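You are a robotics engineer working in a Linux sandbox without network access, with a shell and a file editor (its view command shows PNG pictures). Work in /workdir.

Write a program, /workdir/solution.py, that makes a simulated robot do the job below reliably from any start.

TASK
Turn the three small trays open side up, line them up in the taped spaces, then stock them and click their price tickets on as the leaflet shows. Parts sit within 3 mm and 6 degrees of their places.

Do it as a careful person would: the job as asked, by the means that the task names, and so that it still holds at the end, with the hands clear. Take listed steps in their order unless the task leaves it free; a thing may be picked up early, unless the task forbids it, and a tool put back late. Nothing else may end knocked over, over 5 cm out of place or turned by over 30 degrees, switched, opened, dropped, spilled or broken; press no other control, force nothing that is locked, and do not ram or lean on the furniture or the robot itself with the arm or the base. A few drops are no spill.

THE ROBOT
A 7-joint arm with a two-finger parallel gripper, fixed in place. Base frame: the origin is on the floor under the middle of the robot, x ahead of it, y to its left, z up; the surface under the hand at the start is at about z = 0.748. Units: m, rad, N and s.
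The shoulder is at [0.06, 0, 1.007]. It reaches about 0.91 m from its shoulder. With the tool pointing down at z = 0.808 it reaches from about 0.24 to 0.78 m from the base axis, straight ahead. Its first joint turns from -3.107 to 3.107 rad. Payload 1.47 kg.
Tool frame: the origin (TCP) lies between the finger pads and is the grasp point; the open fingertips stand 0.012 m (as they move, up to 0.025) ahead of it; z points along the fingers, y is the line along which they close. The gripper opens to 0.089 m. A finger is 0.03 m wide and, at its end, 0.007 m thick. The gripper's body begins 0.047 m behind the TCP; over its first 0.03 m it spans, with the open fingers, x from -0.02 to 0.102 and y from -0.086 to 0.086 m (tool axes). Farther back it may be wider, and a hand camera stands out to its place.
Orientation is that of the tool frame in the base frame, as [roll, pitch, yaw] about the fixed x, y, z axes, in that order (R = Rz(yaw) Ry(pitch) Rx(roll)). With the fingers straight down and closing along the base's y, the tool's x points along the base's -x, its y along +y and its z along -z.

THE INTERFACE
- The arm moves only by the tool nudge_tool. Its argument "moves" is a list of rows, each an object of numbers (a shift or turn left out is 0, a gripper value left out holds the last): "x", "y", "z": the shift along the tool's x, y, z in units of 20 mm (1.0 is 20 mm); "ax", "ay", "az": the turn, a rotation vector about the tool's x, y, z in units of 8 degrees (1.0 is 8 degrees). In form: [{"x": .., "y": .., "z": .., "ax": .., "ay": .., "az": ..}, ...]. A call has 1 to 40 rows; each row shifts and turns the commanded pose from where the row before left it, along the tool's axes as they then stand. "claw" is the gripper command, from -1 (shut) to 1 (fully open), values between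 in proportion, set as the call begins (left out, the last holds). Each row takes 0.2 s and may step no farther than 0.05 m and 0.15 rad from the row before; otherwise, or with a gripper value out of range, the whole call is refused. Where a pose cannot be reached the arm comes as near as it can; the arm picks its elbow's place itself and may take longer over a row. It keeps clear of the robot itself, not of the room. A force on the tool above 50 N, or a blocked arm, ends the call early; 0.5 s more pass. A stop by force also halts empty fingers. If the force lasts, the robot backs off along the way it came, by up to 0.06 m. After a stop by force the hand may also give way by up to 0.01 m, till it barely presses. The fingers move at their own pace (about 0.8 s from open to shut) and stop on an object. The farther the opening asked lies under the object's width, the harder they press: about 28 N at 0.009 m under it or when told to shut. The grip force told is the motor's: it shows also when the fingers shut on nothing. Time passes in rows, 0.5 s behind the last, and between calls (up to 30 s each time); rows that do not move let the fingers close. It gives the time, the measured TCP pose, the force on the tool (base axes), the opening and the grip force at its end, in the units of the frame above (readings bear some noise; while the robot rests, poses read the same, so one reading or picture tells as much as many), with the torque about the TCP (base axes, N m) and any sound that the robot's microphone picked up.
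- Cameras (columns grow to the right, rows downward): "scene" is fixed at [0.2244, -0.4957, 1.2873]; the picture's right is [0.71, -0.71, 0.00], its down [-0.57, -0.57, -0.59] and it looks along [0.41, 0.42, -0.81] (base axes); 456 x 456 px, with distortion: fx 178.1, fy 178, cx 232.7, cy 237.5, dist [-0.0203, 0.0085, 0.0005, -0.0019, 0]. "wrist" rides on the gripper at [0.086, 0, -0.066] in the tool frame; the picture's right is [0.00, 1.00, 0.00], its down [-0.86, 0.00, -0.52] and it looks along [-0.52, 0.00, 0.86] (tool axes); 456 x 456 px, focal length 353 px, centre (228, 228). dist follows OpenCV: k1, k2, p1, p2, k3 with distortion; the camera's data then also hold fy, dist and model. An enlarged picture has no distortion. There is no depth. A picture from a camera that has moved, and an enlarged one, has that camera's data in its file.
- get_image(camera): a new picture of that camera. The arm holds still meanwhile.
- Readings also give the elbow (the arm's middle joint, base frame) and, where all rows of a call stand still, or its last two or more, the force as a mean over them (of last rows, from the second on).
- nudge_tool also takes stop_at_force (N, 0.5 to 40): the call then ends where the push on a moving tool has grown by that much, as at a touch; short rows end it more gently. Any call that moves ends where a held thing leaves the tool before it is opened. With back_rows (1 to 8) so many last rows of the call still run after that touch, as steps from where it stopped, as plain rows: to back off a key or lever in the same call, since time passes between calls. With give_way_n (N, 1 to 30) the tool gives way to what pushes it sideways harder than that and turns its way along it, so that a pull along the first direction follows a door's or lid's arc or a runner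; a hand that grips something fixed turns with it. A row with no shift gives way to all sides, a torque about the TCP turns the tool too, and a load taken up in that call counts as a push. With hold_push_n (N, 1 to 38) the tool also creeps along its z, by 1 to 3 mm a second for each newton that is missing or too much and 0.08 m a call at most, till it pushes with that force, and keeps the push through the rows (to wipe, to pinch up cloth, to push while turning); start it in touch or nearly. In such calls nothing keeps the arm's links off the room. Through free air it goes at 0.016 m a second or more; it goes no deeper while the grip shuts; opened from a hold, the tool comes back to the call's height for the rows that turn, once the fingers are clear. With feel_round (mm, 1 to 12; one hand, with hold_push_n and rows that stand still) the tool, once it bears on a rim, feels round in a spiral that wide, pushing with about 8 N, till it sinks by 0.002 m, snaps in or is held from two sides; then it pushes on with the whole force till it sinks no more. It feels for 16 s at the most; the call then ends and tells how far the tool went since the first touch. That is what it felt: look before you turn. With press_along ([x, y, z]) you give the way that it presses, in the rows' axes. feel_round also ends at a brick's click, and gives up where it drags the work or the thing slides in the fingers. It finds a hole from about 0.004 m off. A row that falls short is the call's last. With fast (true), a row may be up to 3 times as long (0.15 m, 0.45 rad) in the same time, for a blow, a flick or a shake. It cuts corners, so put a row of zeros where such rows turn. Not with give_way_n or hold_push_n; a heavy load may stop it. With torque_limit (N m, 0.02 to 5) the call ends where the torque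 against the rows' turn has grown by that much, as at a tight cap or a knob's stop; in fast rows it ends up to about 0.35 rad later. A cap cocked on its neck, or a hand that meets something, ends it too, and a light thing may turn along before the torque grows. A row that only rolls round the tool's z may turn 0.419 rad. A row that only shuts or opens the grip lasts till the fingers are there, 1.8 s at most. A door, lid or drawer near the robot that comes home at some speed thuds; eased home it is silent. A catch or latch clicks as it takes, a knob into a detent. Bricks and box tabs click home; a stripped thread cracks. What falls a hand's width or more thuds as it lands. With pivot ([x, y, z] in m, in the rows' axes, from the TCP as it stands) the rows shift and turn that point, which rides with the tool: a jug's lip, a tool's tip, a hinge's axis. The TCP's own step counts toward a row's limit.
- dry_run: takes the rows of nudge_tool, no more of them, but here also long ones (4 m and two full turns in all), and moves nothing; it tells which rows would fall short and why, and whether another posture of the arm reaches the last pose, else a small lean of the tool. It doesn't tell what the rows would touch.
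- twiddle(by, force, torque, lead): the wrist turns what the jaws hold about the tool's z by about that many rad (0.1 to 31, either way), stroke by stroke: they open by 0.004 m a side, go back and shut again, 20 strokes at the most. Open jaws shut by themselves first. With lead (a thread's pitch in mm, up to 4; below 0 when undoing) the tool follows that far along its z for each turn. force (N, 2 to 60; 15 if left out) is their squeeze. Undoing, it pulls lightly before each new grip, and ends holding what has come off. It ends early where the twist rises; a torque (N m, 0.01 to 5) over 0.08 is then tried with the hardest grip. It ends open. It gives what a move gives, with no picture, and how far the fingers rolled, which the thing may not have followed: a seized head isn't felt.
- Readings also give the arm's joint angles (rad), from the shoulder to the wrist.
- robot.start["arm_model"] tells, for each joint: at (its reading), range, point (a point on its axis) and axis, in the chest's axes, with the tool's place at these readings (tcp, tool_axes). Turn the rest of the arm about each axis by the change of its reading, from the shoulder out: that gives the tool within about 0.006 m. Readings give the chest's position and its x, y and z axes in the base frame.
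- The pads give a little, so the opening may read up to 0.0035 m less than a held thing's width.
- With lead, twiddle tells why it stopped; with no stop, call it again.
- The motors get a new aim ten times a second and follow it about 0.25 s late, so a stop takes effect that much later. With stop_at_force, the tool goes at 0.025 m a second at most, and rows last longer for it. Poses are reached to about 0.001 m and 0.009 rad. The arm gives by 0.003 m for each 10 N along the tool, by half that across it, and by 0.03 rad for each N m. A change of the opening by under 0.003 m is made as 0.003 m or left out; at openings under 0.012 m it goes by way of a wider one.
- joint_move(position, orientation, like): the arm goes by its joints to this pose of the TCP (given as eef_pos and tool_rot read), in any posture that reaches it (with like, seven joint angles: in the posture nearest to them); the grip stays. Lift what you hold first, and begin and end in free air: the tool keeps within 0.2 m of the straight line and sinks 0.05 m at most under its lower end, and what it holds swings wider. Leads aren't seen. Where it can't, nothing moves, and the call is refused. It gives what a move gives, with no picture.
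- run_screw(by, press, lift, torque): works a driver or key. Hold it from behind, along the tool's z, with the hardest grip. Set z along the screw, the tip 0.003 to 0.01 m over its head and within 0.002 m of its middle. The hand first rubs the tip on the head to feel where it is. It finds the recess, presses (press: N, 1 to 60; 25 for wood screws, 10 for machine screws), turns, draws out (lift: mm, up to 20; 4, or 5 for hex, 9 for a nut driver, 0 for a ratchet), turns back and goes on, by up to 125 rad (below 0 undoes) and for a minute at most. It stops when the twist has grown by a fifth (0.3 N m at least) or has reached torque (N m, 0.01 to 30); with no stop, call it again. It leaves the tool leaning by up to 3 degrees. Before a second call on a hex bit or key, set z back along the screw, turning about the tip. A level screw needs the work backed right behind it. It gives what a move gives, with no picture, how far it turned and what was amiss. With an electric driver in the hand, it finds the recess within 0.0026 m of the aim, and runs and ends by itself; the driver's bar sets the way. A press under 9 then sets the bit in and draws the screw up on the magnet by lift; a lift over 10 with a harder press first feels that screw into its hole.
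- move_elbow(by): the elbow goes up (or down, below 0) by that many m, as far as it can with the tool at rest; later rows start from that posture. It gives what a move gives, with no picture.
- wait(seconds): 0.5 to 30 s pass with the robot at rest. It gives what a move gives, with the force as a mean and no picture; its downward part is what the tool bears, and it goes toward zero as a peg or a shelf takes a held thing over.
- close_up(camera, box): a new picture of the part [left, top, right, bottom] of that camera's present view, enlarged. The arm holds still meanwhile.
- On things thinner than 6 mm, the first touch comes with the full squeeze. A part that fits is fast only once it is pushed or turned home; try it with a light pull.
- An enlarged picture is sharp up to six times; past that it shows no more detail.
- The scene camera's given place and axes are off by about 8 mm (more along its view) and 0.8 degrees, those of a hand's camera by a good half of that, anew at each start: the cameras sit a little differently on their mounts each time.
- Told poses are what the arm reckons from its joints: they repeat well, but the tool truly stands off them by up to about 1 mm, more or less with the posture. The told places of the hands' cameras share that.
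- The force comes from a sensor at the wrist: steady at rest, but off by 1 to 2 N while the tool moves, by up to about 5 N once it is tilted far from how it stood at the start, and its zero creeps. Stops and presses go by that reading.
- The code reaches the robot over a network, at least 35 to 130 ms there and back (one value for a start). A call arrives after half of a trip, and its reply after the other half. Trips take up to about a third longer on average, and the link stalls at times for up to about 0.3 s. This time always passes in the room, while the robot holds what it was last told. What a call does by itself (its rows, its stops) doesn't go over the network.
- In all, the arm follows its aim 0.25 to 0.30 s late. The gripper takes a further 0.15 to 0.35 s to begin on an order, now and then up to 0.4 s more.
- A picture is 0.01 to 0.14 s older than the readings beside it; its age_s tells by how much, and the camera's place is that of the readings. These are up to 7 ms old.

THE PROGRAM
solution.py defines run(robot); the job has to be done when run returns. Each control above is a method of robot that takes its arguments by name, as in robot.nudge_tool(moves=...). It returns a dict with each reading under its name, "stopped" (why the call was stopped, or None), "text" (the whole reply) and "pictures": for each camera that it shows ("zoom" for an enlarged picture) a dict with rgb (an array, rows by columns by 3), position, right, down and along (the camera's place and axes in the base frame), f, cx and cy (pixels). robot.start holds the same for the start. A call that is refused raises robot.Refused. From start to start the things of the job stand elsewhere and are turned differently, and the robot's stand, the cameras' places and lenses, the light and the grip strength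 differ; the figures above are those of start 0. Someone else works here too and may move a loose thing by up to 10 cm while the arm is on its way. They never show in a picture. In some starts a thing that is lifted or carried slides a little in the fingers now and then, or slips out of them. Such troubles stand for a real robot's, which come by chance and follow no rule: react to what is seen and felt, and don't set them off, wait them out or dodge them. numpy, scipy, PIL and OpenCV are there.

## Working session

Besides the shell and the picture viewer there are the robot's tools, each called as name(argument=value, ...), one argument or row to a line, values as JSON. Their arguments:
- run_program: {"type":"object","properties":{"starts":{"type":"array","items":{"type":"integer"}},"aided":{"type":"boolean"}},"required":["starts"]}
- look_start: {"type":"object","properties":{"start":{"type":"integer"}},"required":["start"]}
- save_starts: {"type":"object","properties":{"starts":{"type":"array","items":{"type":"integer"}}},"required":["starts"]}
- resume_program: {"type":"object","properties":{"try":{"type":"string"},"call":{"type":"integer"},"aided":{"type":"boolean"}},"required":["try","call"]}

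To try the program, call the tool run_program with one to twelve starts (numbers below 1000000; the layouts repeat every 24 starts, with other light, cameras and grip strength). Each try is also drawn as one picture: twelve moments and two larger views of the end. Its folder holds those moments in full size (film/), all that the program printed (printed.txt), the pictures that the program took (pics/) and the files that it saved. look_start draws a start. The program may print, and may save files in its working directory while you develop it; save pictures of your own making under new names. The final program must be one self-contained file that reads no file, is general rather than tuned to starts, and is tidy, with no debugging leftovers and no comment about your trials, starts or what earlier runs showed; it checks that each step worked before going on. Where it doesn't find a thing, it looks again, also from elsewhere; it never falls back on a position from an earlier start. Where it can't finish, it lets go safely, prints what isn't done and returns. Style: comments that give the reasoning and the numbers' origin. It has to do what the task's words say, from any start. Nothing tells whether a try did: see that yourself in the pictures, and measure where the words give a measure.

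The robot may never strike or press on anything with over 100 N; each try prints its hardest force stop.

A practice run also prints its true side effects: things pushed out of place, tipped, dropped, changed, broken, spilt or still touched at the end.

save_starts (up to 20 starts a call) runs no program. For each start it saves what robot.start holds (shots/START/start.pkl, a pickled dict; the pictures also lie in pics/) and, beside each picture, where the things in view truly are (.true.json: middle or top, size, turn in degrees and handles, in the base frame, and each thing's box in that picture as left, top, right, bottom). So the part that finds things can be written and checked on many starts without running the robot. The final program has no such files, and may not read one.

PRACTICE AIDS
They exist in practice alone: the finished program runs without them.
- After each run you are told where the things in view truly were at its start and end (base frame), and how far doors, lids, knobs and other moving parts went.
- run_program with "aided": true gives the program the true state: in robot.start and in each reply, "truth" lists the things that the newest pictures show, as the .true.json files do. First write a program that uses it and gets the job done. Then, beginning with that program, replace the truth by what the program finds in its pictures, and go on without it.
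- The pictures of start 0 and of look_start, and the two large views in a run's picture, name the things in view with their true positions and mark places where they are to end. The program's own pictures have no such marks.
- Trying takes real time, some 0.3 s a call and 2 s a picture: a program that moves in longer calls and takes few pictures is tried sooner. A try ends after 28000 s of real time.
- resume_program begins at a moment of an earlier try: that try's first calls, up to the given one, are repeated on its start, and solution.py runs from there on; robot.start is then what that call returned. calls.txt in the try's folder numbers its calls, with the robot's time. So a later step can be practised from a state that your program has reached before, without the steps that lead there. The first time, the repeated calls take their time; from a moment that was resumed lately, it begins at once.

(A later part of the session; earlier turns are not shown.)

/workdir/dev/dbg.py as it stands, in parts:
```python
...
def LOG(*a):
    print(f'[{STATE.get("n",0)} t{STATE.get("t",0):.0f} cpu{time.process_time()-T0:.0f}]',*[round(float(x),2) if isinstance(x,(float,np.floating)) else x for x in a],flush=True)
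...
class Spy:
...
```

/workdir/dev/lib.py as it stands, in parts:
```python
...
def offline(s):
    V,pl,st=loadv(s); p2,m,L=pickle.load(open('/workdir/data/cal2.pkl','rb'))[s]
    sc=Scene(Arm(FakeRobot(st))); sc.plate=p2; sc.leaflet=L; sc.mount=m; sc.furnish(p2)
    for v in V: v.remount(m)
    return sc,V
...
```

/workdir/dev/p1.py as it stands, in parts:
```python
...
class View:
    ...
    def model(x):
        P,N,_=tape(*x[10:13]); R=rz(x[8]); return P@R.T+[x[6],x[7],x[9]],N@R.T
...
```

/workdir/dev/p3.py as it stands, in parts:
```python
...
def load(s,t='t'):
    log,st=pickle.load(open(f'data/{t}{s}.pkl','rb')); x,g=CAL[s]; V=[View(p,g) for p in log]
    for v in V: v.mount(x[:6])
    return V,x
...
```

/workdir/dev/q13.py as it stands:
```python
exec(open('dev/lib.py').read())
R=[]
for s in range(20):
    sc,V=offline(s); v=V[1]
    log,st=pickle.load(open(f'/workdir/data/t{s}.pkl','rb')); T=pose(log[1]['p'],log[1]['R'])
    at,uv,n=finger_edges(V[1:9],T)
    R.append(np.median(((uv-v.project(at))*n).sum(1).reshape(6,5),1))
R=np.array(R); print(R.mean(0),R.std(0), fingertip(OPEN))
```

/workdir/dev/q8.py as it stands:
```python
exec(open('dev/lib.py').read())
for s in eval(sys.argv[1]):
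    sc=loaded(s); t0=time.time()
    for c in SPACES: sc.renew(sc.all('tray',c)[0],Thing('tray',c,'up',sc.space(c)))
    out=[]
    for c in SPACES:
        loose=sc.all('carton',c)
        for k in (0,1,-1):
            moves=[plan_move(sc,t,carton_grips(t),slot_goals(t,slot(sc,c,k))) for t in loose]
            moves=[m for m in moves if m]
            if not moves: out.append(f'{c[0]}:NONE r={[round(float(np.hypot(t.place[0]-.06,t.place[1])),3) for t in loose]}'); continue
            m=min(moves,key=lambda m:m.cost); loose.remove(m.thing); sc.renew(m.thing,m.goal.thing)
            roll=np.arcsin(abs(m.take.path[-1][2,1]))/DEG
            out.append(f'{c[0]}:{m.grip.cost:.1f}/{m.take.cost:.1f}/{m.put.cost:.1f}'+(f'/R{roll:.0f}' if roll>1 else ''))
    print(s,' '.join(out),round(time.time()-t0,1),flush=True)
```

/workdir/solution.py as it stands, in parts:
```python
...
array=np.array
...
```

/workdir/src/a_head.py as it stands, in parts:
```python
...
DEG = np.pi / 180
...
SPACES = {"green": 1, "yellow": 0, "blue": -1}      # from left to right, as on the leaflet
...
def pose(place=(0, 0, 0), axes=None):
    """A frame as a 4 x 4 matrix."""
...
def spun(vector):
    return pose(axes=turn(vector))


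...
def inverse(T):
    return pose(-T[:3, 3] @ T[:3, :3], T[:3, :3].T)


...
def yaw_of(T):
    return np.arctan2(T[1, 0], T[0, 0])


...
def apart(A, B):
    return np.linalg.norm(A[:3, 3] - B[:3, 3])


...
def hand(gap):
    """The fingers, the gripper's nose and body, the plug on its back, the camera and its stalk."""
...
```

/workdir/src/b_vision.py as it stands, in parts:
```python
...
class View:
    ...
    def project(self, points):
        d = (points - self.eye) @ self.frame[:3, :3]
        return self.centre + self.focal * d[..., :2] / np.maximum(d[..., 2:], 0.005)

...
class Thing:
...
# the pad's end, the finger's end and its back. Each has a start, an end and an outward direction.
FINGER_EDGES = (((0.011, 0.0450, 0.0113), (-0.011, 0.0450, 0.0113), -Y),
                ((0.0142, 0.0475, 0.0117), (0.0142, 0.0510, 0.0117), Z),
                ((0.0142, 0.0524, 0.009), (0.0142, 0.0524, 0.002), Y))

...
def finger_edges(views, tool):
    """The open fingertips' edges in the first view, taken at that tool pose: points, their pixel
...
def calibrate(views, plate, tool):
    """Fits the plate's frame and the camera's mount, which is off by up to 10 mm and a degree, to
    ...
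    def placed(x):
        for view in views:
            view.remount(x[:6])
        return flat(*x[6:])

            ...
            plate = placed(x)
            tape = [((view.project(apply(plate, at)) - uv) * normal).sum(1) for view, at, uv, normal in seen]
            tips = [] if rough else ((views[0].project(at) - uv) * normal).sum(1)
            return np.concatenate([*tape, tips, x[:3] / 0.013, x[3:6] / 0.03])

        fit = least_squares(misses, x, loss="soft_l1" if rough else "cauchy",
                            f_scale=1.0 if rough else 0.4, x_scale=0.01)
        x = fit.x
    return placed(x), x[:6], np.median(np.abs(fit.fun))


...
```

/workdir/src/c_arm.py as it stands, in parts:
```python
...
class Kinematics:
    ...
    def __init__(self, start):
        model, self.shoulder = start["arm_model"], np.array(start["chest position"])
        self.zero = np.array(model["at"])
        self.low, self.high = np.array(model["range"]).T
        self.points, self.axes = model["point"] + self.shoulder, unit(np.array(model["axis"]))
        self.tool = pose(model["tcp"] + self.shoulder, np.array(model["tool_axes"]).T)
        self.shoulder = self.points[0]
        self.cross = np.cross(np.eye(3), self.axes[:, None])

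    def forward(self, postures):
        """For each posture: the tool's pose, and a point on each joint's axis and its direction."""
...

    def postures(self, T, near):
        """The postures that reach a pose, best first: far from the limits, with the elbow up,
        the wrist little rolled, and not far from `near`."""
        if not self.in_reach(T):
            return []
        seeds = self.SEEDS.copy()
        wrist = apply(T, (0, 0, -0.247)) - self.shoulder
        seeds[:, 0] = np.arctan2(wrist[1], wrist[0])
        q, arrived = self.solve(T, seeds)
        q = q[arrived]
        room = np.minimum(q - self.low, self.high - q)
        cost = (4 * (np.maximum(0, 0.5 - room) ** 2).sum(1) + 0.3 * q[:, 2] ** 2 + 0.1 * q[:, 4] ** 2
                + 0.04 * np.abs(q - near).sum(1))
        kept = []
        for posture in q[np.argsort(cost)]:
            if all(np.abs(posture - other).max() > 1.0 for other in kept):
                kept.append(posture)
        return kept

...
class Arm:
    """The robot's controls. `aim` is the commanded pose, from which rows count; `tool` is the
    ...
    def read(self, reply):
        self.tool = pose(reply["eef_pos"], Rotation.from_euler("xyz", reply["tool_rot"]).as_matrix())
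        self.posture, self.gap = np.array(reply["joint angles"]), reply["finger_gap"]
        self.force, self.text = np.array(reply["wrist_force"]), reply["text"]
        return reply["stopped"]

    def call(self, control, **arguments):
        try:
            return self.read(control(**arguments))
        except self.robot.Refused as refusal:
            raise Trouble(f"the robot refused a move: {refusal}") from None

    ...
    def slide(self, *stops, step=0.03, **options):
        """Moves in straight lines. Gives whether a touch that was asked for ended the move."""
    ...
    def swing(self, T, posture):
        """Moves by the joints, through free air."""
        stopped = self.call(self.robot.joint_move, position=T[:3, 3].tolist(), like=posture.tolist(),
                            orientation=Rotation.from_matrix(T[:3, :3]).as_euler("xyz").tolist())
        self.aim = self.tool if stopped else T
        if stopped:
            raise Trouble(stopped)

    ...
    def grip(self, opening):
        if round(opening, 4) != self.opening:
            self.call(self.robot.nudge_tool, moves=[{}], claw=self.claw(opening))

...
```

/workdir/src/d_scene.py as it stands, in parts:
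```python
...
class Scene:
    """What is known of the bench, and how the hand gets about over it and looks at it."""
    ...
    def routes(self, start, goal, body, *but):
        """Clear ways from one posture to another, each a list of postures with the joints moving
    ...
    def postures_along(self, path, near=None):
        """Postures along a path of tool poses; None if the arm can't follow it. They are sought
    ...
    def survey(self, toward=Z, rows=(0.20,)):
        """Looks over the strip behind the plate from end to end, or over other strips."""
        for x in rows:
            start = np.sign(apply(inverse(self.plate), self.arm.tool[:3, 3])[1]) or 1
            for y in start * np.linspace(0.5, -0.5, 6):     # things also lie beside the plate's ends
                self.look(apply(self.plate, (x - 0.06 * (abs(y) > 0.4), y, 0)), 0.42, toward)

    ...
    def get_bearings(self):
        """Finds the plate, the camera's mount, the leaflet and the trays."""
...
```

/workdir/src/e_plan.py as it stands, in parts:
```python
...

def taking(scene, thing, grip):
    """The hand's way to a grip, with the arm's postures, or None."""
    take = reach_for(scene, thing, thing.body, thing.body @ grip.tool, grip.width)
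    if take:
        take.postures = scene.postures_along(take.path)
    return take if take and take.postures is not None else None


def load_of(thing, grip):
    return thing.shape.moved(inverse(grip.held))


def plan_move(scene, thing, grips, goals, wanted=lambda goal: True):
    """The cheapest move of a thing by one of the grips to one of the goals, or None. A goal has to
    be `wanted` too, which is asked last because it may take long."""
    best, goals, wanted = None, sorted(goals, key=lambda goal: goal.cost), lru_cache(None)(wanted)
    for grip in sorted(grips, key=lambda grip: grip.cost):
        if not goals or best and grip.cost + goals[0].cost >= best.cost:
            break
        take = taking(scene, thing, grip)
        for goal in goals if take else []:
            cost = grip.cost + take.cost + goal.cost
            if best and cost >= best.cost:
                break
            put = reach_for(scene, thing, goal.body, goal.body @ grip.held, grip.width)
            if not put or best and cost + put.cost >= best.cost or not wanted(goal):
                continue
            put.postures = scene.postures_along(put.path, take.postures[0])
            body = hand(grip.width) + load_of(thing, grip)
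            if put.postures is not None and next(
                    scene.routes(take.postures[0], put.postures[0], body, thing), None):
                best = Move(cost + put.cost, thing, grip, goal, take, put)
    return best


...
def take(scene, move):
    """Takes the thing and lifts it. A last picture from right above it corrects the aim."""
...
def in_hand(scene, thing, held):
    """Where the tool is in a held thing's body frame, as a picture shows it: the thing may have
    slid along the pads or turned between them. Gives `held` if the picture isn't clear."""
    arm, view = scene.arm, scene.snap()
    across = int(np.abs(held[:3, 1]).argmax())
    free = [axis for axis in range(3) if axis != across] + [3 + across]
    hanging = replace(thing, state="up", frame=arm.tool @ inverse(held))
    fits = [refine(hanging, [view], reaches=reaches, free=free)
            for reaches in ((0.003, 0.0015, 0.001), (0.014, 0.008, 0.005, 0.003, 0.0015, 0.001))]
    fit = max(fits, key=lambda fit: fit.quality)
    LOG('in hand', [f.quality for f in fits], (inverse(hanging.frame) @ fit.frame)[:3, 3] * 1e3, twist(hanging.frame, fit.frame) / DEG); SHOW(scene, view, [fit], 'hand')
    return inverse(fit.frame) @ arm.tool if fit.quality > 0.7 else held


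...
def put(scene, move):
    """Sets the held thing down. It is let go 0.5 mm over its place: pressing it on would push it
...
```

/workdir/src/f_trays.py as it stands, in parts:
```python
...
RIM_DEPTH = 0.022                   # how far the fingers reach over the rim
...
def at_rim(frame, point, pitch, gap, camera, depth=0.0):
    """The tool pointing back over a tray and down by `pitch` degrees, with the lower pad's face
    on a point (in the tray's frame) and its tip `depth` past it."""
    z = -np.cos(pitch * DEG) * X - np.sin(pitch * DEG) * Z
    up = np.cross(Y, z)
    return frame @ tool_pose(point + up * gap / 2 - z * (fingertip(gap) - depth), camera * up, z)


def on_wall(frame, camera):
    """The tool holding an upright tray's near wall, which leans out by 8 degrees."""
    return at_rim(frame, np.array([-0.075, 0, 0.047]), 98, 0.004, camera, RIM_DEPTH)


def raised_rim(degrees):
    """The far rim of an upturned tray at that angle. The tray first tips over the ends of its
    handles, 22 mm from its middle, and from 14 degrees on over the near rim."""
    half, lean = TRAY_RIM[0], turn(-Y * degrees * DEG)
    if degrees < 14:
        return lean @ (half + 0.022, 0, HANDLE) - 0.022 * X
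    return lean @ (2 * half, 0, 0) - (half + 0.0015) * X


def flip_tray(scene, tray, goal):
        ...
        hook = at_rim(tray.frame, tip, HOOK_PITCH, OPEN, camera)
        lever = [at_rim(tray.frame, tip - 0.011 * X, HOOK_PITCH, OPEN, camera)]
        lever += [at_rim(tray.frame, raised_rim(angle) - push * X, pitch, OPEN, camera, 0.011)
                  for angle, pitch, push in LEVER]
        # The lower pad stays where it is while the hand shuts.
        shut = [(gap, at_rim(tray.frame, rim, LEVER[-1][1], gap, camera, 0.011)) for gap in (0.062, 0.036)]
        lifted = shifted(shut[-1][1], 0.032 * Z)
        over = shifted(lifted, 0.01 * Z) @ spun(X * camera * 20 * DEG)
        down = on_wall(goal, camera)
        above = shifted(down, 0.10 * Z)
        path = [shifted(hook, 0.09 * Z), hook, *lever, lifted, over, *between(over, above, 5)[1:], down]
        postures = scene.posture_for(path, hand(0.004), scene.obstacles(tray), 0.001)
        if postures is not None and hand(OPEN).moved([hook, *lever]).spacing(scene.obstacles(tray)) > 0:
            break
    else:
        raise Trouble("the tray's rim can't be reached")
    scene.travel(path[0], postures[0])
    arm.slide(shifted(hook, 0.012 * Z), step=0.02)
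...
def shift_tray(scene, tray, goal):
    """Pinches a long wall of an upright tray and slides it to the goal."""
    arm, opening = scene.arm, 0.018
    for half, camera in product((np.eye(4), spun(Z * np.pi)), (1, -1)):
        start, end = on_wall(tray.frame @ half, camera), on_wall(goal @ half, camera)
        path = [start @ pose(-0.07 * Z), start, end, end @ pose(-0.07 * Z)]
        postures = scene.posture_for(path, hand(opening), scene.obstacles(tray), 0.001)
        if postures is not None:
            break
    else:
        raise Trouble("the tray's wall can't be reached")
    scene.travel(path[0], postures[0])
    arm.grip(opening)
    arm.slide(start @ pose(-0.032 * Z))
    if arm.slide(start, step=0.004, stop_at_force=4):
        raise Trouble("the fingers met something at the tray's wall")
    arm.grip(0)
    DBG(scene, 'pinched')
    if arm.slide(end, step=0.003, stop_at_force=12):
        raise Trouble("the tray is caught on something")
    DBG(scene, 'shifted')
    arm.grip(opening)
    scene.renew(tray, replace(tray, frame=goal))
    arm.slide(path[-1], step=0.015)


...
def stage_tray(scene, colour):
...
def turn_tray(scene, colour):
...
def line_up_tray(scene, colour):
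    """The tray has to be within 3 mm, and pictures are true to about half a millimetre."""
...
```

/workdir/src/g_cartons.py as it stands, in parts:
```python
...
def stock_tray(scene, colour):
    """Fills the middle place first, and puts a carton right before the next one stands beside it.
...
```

```bash
cd /workdir && sed -i 's/(0.011, 0.0450, 0.0113), (-0.011, 0.0450, 0.0113)/(0.011, 0.0446, 0.0113), (-0.011, 0.0446, 0.0113)/; s/(0.0142, 0.0524, 0.009), (0.0142, 0.0524, 0.002)/(0.0142, 0.0526, 0.009), (0.0142, 0.0526, 0.002)/' src/b_vision.py && python dev/q13.py && cat > dev/q14.py <<'E'
exec(open('dev/lib.py').read())
R=[];out={}
old=pickle.load(open('/workdir/data/cal2.pkl','rb'))
for s in range(20):
    sc,V=offline(s); v=V[1]
    log,st=pickle.load(open(f'/workdir/data/t{s}.pkl','rb')); T=pose(log[1]['p'],log[1]['R'])
    p,m,miss=calibrate(V[1:9],sc.plate,T)
    at,uv,n=finger_edges(V[1:9],T)
    print(s,'plate',p[:3,3]*1e3,round(yaw_of(p)/DEG,2),'d',(p-sc.plate)[:3,3]*1e3,'dm',(m-sc.mount)[:3]*1e3,(m-sc.mount)[3:]/DEG,round(miss,3),np.median(((uv-v.project(at))*n).sum(1).reshape(6,5),1))
    out[s]=(p,m,old[s][2])
pickle.dump(out,open('data/cal3.pkl','wb'))
E
python dev/q14.py
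```

```text
[-0.01 -0.25  0.11  0.07 -0.32  0.2 ] [1.75 2.2  2.26 2.33 2.06 1.61] 0.012051129592437822
0 plate [ 399.59 -105.71  754.99] -0.02 d [-0.01  0.27 -0.35] dm [ 0.6  -0.78  0.4 ] [-0.1  -0.13 -0.09] 0.181 [-0.25  0.    0.    0.   -0.25  0.  ]
1 plate [399.55  -5.07 755.28] 0.1 d [-0.04  0.03 -0.05] dm [-0.56  0.28  0.17] [ 0.04  0.06 -0.05] 0.082 [0.   0.25 0.   0.   0.   0.25]
2 plate [400.36  -4.15 755.55] 0.03 d [0.25 0.23 0.99] dm [ 1.96  0.04 -1.11] [ 0.02 -0.33 -0.13] 0.224 [-0.25 -0.25  0.    0.25 -0.25 -0.25]
3 plate [450.13 -53.71 755.13] 0.03 d [-0.03  0.11 -0.1 ] dm [ 0.93  0.55 -0.01] [ 0.07 -0.12  0.05] 0.198 [-0.25  0.    0.25 -0.25 -0.25  0.  ]
4 plate [400.57  95.   755.05] 0.08 d [0.15 0.18 0.89] dm [-0.52  1.13 -1.13] [0.15 0.04 0.02] 0.029 [0. 0. 0. 0. 0. 0.]
5 plate [ 398.78 -153.97  754.34] -0.0 d [-0.25 -0.36 -1.42] dm [ 0.45 -1.86  1.5 ] [-0.24  0.01  0.1 ] 0.229 [-0.25  0.    0.25  0.   -0.25  0.  ]
6 plate [400.95  -4.33 755.33] 0.06 d [-0.02  0.06 -0.11] dm [-0.04  0.78  0.17] [ 0.1  -0.01 -0.03] 0.166 [-0.5   0.    0.25  0.   -0.25  0.  ]
7 plate [ 449.86 -104.65  755.24] -0.02 d [-0.01 -0.   -0.19] dm [ 0.09 -0.2   0.26] [-0.02 -0.01  0.02] 0.013 [0. 0. 0. 0. 0. 0.]
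8 plate [400.13  94.92 755.21] 0.03 d [-0.12  0.01 -0.49] dm [ 0.   -0.28  0.81] [-0.04 -0.01 -0.01] 0.036 [0. 0. 0. 0. 0. 0.]
9 plate [ 399.77 -104.24  754.97] -0.07 d [-0.01 -0.04 -0.11] dm [ 0.7  -0.01  0.16] [ 0.   -0.08  0.04] 0.089 [ 0.25  0.    0.25 -0.25  0.    0.  ]
10 plate [399.51 -54.44 755.35] 0.04 d [ 0.08  0.1  -0.03] dm [ 0.76 -0.42  0.04] [-0.05 -0.11 -0.02] 0.13 [ 0.   -0.5   0.    0.25 -0.25 -0.25]
11 plate [450.38  -6.11 755.42] -0.06 d [-0.03 -0.39  0.48] dm [-0.88  1.19 -0.22] [ 0.15  0.14 -0.03] 0.119 [-0.75  0.    0.    0.    0.    0.  ]
12 plate [448.46  -3.99 755.68] 0.05 d [-0.05 -0.15 -0.56] dm [ 0.58 -0.37  0.84] [-0.04 -0.05  0.08] 0.169 [ 0.   -0.25  0.25  0.    0.   -0.25]
13 plate [400.61  -5.4  755.44] 0.09 d [-0.05  0.05  0.19] dm [-0.97  0.05 -0.43] [ 0.    0.12 -0.02] 0.157 [-0.75  0.    0.    0.25  0.    0.  ]
14 plate [ 400.31 -105.46  754.83] 0.02 d [-0.01 -0.16  0.03] dm [0.07 0.51 0.19] [ 0.06 -0.   -0.02] 0.21 [-0.25  0.    0.   -0.25  0.    0.25]
15 plate [399.97 -54.09 755.55] 0.17 d [-0.03 -0.02 -0.01] dm [-0.67 -0.01 -0.03] [-0.    0.07 -0.08] 0.028 [-0.25  0.    0.    0.25 -0.25  0.  ]
16 plate [399.9  195.01 755.17] 0.04 d [ 0.08 -0.04  0.39] dm [ 0.5   0.11 -0.51] [ 0.02 -0.06 -0.01] 0.026 [ 0.   -0.25  0.    0.    0.   -0.25]
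17 plate [451.03 -55.45 755.13] -0.03 d [ 0.09 -0.34  0.7 ] dm [-0.59  1.15 -0.82] [0.14 0.12 0.09] 0.153 [0. 0. 0. 0. 0. 0.]
18 plate [499.41 -55.72 754.78] -0.01 d [-0.01 -0.15 -0.21] dm [-0.3  -1.07 -0.07] [-0.13  0.06  0.06] 0.226 [-0.25 -0.25  0.25  0.   -0.25 -0.25]
19 plate [ 449.63 -105.16  755.04] -0.0 d [0.02 0.11 0.14] dm [-0.35 -0.66 -0.39] [-0.08  0.04  0.01] 0.218 [-0.25 -0.25  0.    0.   -0.25 -0.25]
```

```bash
cd /workdir && cp data/cal3.pkl data/cal2.pkl && python - <<'E'
s=open('src/b_vision.py').read()
s=s.replace("return placed(x), x[:6], np.median(np.abs(fit.fun))","return placed(x), x[:6], np.median(np.abs(fit.fun[:-len(at) - 6]))")
open('src/b_vision.py','w').write(s)
s=open('src/c_arm.py').read()
s=s.replace('''        self.low, self.high = np.array(model["range"]).T
''','''        self.low, self.high = np.array(model["range"], float).T
        self.low[4], self.high[4] = -2.0, 2.0       # to and from a flipped wrist the hand swings wide
''')
s=s.replace('''        """The postures that reach a pose, best first: far from the limits, with the elbow up,
        the wrist little rolled, and not far from `near`."""''','''        """The postures that reach a pose, best first."""''')
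s=s.replace('''        q = q[arrived]
        room = np.minimum(q - self.low, self.high - q)
        cost = (4 * (np.maximum(0, 0.5 - room) ** 2).sum(1) + 0.3 * q[:, 2] ** 2 + 0.1 * q[:, 4] ** 2
                + 0.04 * np.abs(q - near).sum(1))
        kept = []
        for posture in q[np.argsort(cost)]:''','''        kept = []
        for posture in sorted(q[arrived], key=lambda posture: self.strain(posture, near)):''')
s=s.replace('''    def postures(self, T, near):''','''    def strain(self, q, near):
        """Low for a posture far from the limits, with the elbow up, the wrist little rolled, and
        not far from `near`."""
        room = np.minimum(q - self.low, self.high - q)
        return (4 * (np.maximum(0, 0.5 - room) ** 2).sum() + 0.3 * q[2] ** 2 + 0.1 * q[4] ** 2
                + 0.04 * np.abs(q - near).sum())

    def postures(self, T, near):''')
s=s.replace('''        """Moves by the joints, through free air."""
        stopped = self.call(self.robot.joint_move, position=T[:3, 3].tolist(), like=posture.tolist(),
                            orientation=Rotation.from_matrix(T[:3, :3]).as_euler("xyz").tolist())
''','''        """Moves by the joints, through free air. If the robot finds no way, the tool is led along
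        the path that it would take with the joints moving evenly."""
        try:
            stopped = self.call(self.robot.joint_move, position=T[:3, 3].tolist(), like=posture.tolist(),
                                orientation=Rotation.from_matrix(T[:3, :3]).as_euler("xyz").tolist())
        except Trouble:
            LOG('REFUSED', self.posture, posture)
            self.slide(*self.model.forward(np.linspace(self.posture, posture, 9)[1:-1])[0], T)
            return
''')
open('src/c_arm.py','w').write(s)
s=open('src/e_plan.py').read()
s=s.replace('''    if take:
        take.postures = scene.postures_along(take.path)
    return take if take and take.postures is not None else None
''','''    return with_postures(scene, take, scene.arm.posture) if take else None
''')
s=s.replace('''def taking(''','''def with_postures(scene, reach, near):
    postures = scene.postures_along(reach.path, near)
    if postures is None:
        return None
    return replace(reach, postures=postures, cost=reach.cost + scene.arm.model.strain(postures[-1], near))


def taking(''')
s=s.replace('''            put.postures = scene.postures_along(put.path, take.postures[0])
            body = hand(grip.width) + load_of(thing, grip)
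            if put.postures is not None and next(
                    scene.routes(take.postures[0], put.postures[0], body, thing), None):
''','''            put = with_postures(scene, put, take.postures[0])
            if not put or best and cost + put.cost >= best.cost:
                continue
            body = hand(grip.width) + load_of(thing, grip)
            if next(scene.routes(take.postures[0], put.postures[0], body, thing), None):
''')
s=s.replace("return inverse(fit.frame) @ arm.tool if fit.quality > 0.7 else held","return inverse(fit.frame) @ arm.tool if fit.quality > 0.7 and apart(fit.frame, hanging.frame) > 0.005 else held")
open('src/e_plan.py','w').write(s)
s=open('src/f_trays.py').read()
old=s[s.index('def on_wall('):s.index('def raised_rim(')]
s=s.replace(old,'')
s=s.replace("        down = on_wall(goal, camera)\n","        # The tray hangs nearly level when the hand is 8 degrees past upright.\n        down = at_rim(goal, np.array([-0.075, 0, 0.047]), 98, 0.004, camera, RIM_DEPTH)\n")
s=s.replace('''    """Pinches a long wall of an upright tray and slides it to the goal."""''','''    """Pinches a long wall of an upright tray, which leans out by 14 degrees, and slides it."""''')
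s=s.replace('''product((np.eye(4), spun(Z * np.pi)), (1, -1)):
        start, end = on_wall(tray.frame @ half, camera), on_wall(goal @ half, camera)
''','''product((spun(Z * np.pi), np.eye(4)), (1, -1)):
        wall = at_rim(half, np.array([-0.0778, 0, 0.047]), 104, 0.004, camera, RIM_DEPTH)
        start, end = tray.frame @ wall, goal @ wall
''')
open('src/f_trays.py','w').write(s)
E
python dev/q8.py "[0,2,11,14]"; python dev/q9.py "[0,1,2]"
cat > dev/x1.py <<'E'
SHOTS=False
def run(robot):
    scene=Scene(Arm(Spy(robot)))
    scene.get_bearings(); LOG('plate',scene.plate[:3,3]*1e3,scene.leaflet[:3,3]*1e3,[(t.state,t.place*1e3,round(t.quality,2)) for t in scene.things])
    scene.survey(); LOG([(t.kind,t.colour,t.state,round(t.quality,2)) for t in scene.things])
    for c in ('green','blue','yellow'): stage_tray(scene,c)
    for c in ('yellow','green','blue'): turn_tray(scene,c)
    for c in ('yellow','green','blue'): line_up_tray(scene,c)
    for c in SPACES: stock_tray(scene,c)
    scene.survey()
E
dev/build.sh dev/x1.py
```

```text
0 g:0.0/0.3/0.1 g:0.0/2.0/2.4 g:0.0/0.3/2.3 y:0.0/0.3/0.1 y:0.0/0.3/2.1 y:3.0/0.3/2.2 b:0.0/0.3/0.1 b:0.0/0.4/2.2 b:0.5/0.4/2.2 4.9
2 g:0.0/0.2/0.1 g:0.0/0.2/2.4 g:5.3/0.2/2.4/R16 y:0.0/0.2/0.1 y:0.0/0.2/2.2 y:0.0/0.1/2.2 b:0.0/0.2/0.2 b:0.0/0.2/2.2 b:5.3/0.2/2.2/R16 3.7
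11 g:0.0/1.3/0.1 g:0.0/2.3/2.3 g:3.0/1.3/2.3 y:0.0/0.3/0.1 y:0.0/0.3/2.1 y:0.0/0.3/2.1 b:0.0/0.3/0.2 b:1.0/0.2/2.2 b:1.0/0.2/2.2 4.8
14 g:0.0/0.3/0.1 g:0.0/0.3/2.4 g:0.0/0.5/2.3 y:0.0/0.3/0.1 y:0.0/0.3/2.2 y:7.3/0.3/2.2/R22 b:0.0/0.3/0.2 b:0.0/0.5/2.2 b:2.5/0.4/2.2 3.7
0 b:move 1.0/2.8/0.1/g0.6 w70 t30>30 raise 1.4/0.9/0.4/g2.3 w70 t28>73 click 2.5 | g:raise 0.1/0.4/0.3/g1.7 w70 t52>49 click 3.0 | y:move 1.3/0.3/0.1/g0.6 w70 t15>15 raise 0.9/0.6/0.2/g0.4 w70 t36>65 click 3.1 4.1
1 g:raise 1.4/0.8/0.4/g1.0 w70 t28>73 click 2.6 | y:move 1.0/0.3/0.2/g0.7 w70 t30>30 raise 1.4/0.8/0.4/g1.4 w70 t28>73 click 3.7 | b:raise 0.1/0.6/0.3/g0.7 w70 t52>49 click 2.6 1.3
2 g:move 0.0/0.1/0.1/g0.6 w70 t0>0 raise 0.9/0.3/0.2/g0.3 w70 t36>65 click 2.4 | b:raise 0.9/0.2/0.3/g0.7 w70 t36>65 click 2.4 | y:move 0.0/0.2/0.1/g0.6 w70 t0>0 raise 0.4/0.4/0.2/g0.1 w70 t44>57 click 3.3 3.8
```

run_program(
  starts=[0],
)

```text
start 0: the program ran to its end; ended at 791 s after 508 calls; force stops 0; side effects: none; picture: runs/029_start0/film.png
truly, at the start (base frame, m): 
truly, at the end (base frame, m): small basket tray middle [0.401, 0.132, 0.786], turned -90.0 degrees; small basket tray middle [0.4, -0.106, 0.786], turned -90.0 degrees; small basket tray middle [0.4, -0.342, 0.786], turned -90.0 degrees; dish bar pack middle [0.401, 0.132, 0.779], turned 0.0 degrees; dish bar pack middle [0.4, 0.074, 0.779], turned 0.0 degrees; dish bar pack middle [0.402, 0.19, 0.779], turned 0.0 degrees; scrub pad pack middle [0.4, -0.106, 0.786], turned 0.0 degrees; scrub pad pack middle [0.4, -0.047, 0.786], turned 0.0 degrees; scrub pad pack middle [0.4, -0.163, 0.786], turned -180.0 degrees; laundry bar pack middle [0.4, -0.401, 0.782], turned 180.0 degrees; laundry bar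 pack middle [0.399, -0.284, 0.782], turned -180.0 degrees; laundry bar pack middle [0.399, -0.343, 0.782], turned 0.0 degrees; price ticket middle [0.587, -0.591, 0.747], turned 171.0 degrees; price ticket middle [0.544, -0.409, 0.747], turned 94.0 degrees; price ticket middle [0.668, -0.372, 0.747], turned 29.0 degrees
28 t671 cpu34] seen blue up [0.4 1.2] 0.18 1.0
[428 t671 cpu34] stock blue [(array([-0.9, -0.2]), 0.2, 1.0), (array([-2.1,  0.1]), 0.3, 0.97)]
[428 t671 cpu35] MOVE carton blue up -> up cost 4.13 grip 0.0 tilt 0.0 0.0 open 44.0 44.0 rooms 2.11 2.02 to [   0.1 -179.4    3. ]
[432 t678 cpu35] hover 0.87 (np.float64(1.0), np.float32(0.67709357)) [0.8 0.3] -0.23
[435 t684 cpu35] shut tool [ 398.3 -284.1  807.5] err [0.  0.3 0.2] F [ 0.1 -0.3  0.5] gap 40.0 []
[437 t688 cpu35] lifted tool [ 398.2 -284.8  891.9] err [-0.1 -0.4 -0.4] F [ 0.  -0.2 -2.5] gap 40.0 []
[439 t688 cpu35] in hand [0.722972972972973, 0.48253968253968255] [-0.5  0.   1.2] [-0.   0.4 -0. ]
[442 t695 cpu35] put tool [ 399.4 -284.8  808.1] err [-0.1  0.   0.3] F [ 0.2 -0.2 -2.2] gap 40.0 []
[449 t704 cpu36] seen blue up [0.3 1.5] 0.2 1.0
[449 t704 cpu36] stock blue [(array([-1. , -0.1]), 0.2, 1.0), (array([-0.9,  0.1]), 0.1, 0.94)]
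[452 t708 cpu36] MOVE carton blue up -> up cost 2.81 grip 0.5 tilt 12.0 12.0 open 64.0 44.0 rooms 0.13 2.18 to [   0.3 -295.3    3. ]
[455 t712 cpu36] hover 0.83 (np.float64(1.0), np.float32(0.9442182)) [1.1 0.2] -0.03
[458 t719 cpu36] shut tool [648.4 399.1 789.4] err [ 0.  -0.1  0.6] F [ 0.3 -0.3  2.8] gap 40.0 []
[460 t722 cpu36] lifted tool [648.4 399.7 874.9] err [0.  0.5 1.1] F [ 0.2 -0.4 -2.2] gap 40.0 []
[464 t728 cpu36] in hand [0.7152777777777778, 0.4854368932038835] [-0.7  0.  -4.2] [-0.  -0.4 -0. ]
[467 t736 cpu36] put tool [ 403.3 -400.3  808.8] err [0. 0. 0.] F [ 0.  -0.1 -2.7] gap 40.0 []
[474 t744 cpu37] seen blue up [0.3 1.3] 0.21 1.0
[474 t744 cpu37] stock blue [(array([-1. , -0.3]), 0.3, 1.0), (array([-0.8, -0. ]), 0.0, 0.97), (array([1.9, 0.4]), 0.3, 1.0)]
[474 t744 cpu37] MOVE carton blue up -> up cost 4.16 grip 0.0 tilt 0.0 0.0 open 44.0 44.0 rooms 2.14 2.02 to [   0.2 -295.4    3. ]
[478 t750 cpu37] hover 0.81 (np.float64(1.0), np.float32(0.5712141)) [-0.3 -0. ] -0.19
[481 t758 cpu37] shut tool [ 402.3 -400.5  807.6] err [ 0.4 -0.1  0.3] F [ 0.  -0.4  0.4] gap 40.0 []
[483 t761 cpu37] lifted tool [ 401.8 -400.8  891.9] err [-0.1 -0.4 -0.4] F [ 0.  -0.3 -2.4] gap 40.0 []
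[485 t762 cpu38] in hand [0.6022099447513812, 0.4166666666666667] [-1.   0.  -3.7] [-0.  -0.3 -0. ]
[488 t768 cpu38] put tool [ 399.8 -401.   807.9] err [ 0.2 -0.2  0.1] F [ 0.2 -0.4 -2.3] gap 40.0 []
[495 t777 cpu38] seen blue up [0.2 1.2] 0.17 1.0
[495 t777 cpu38] stock blue [(array([-1. , -0.3]), 0.2, 1.0), (array([-0.8, -0. ]), 0.0, 0.99), (array([-0.3,  0. ]), 0.1, 1.0)]
```

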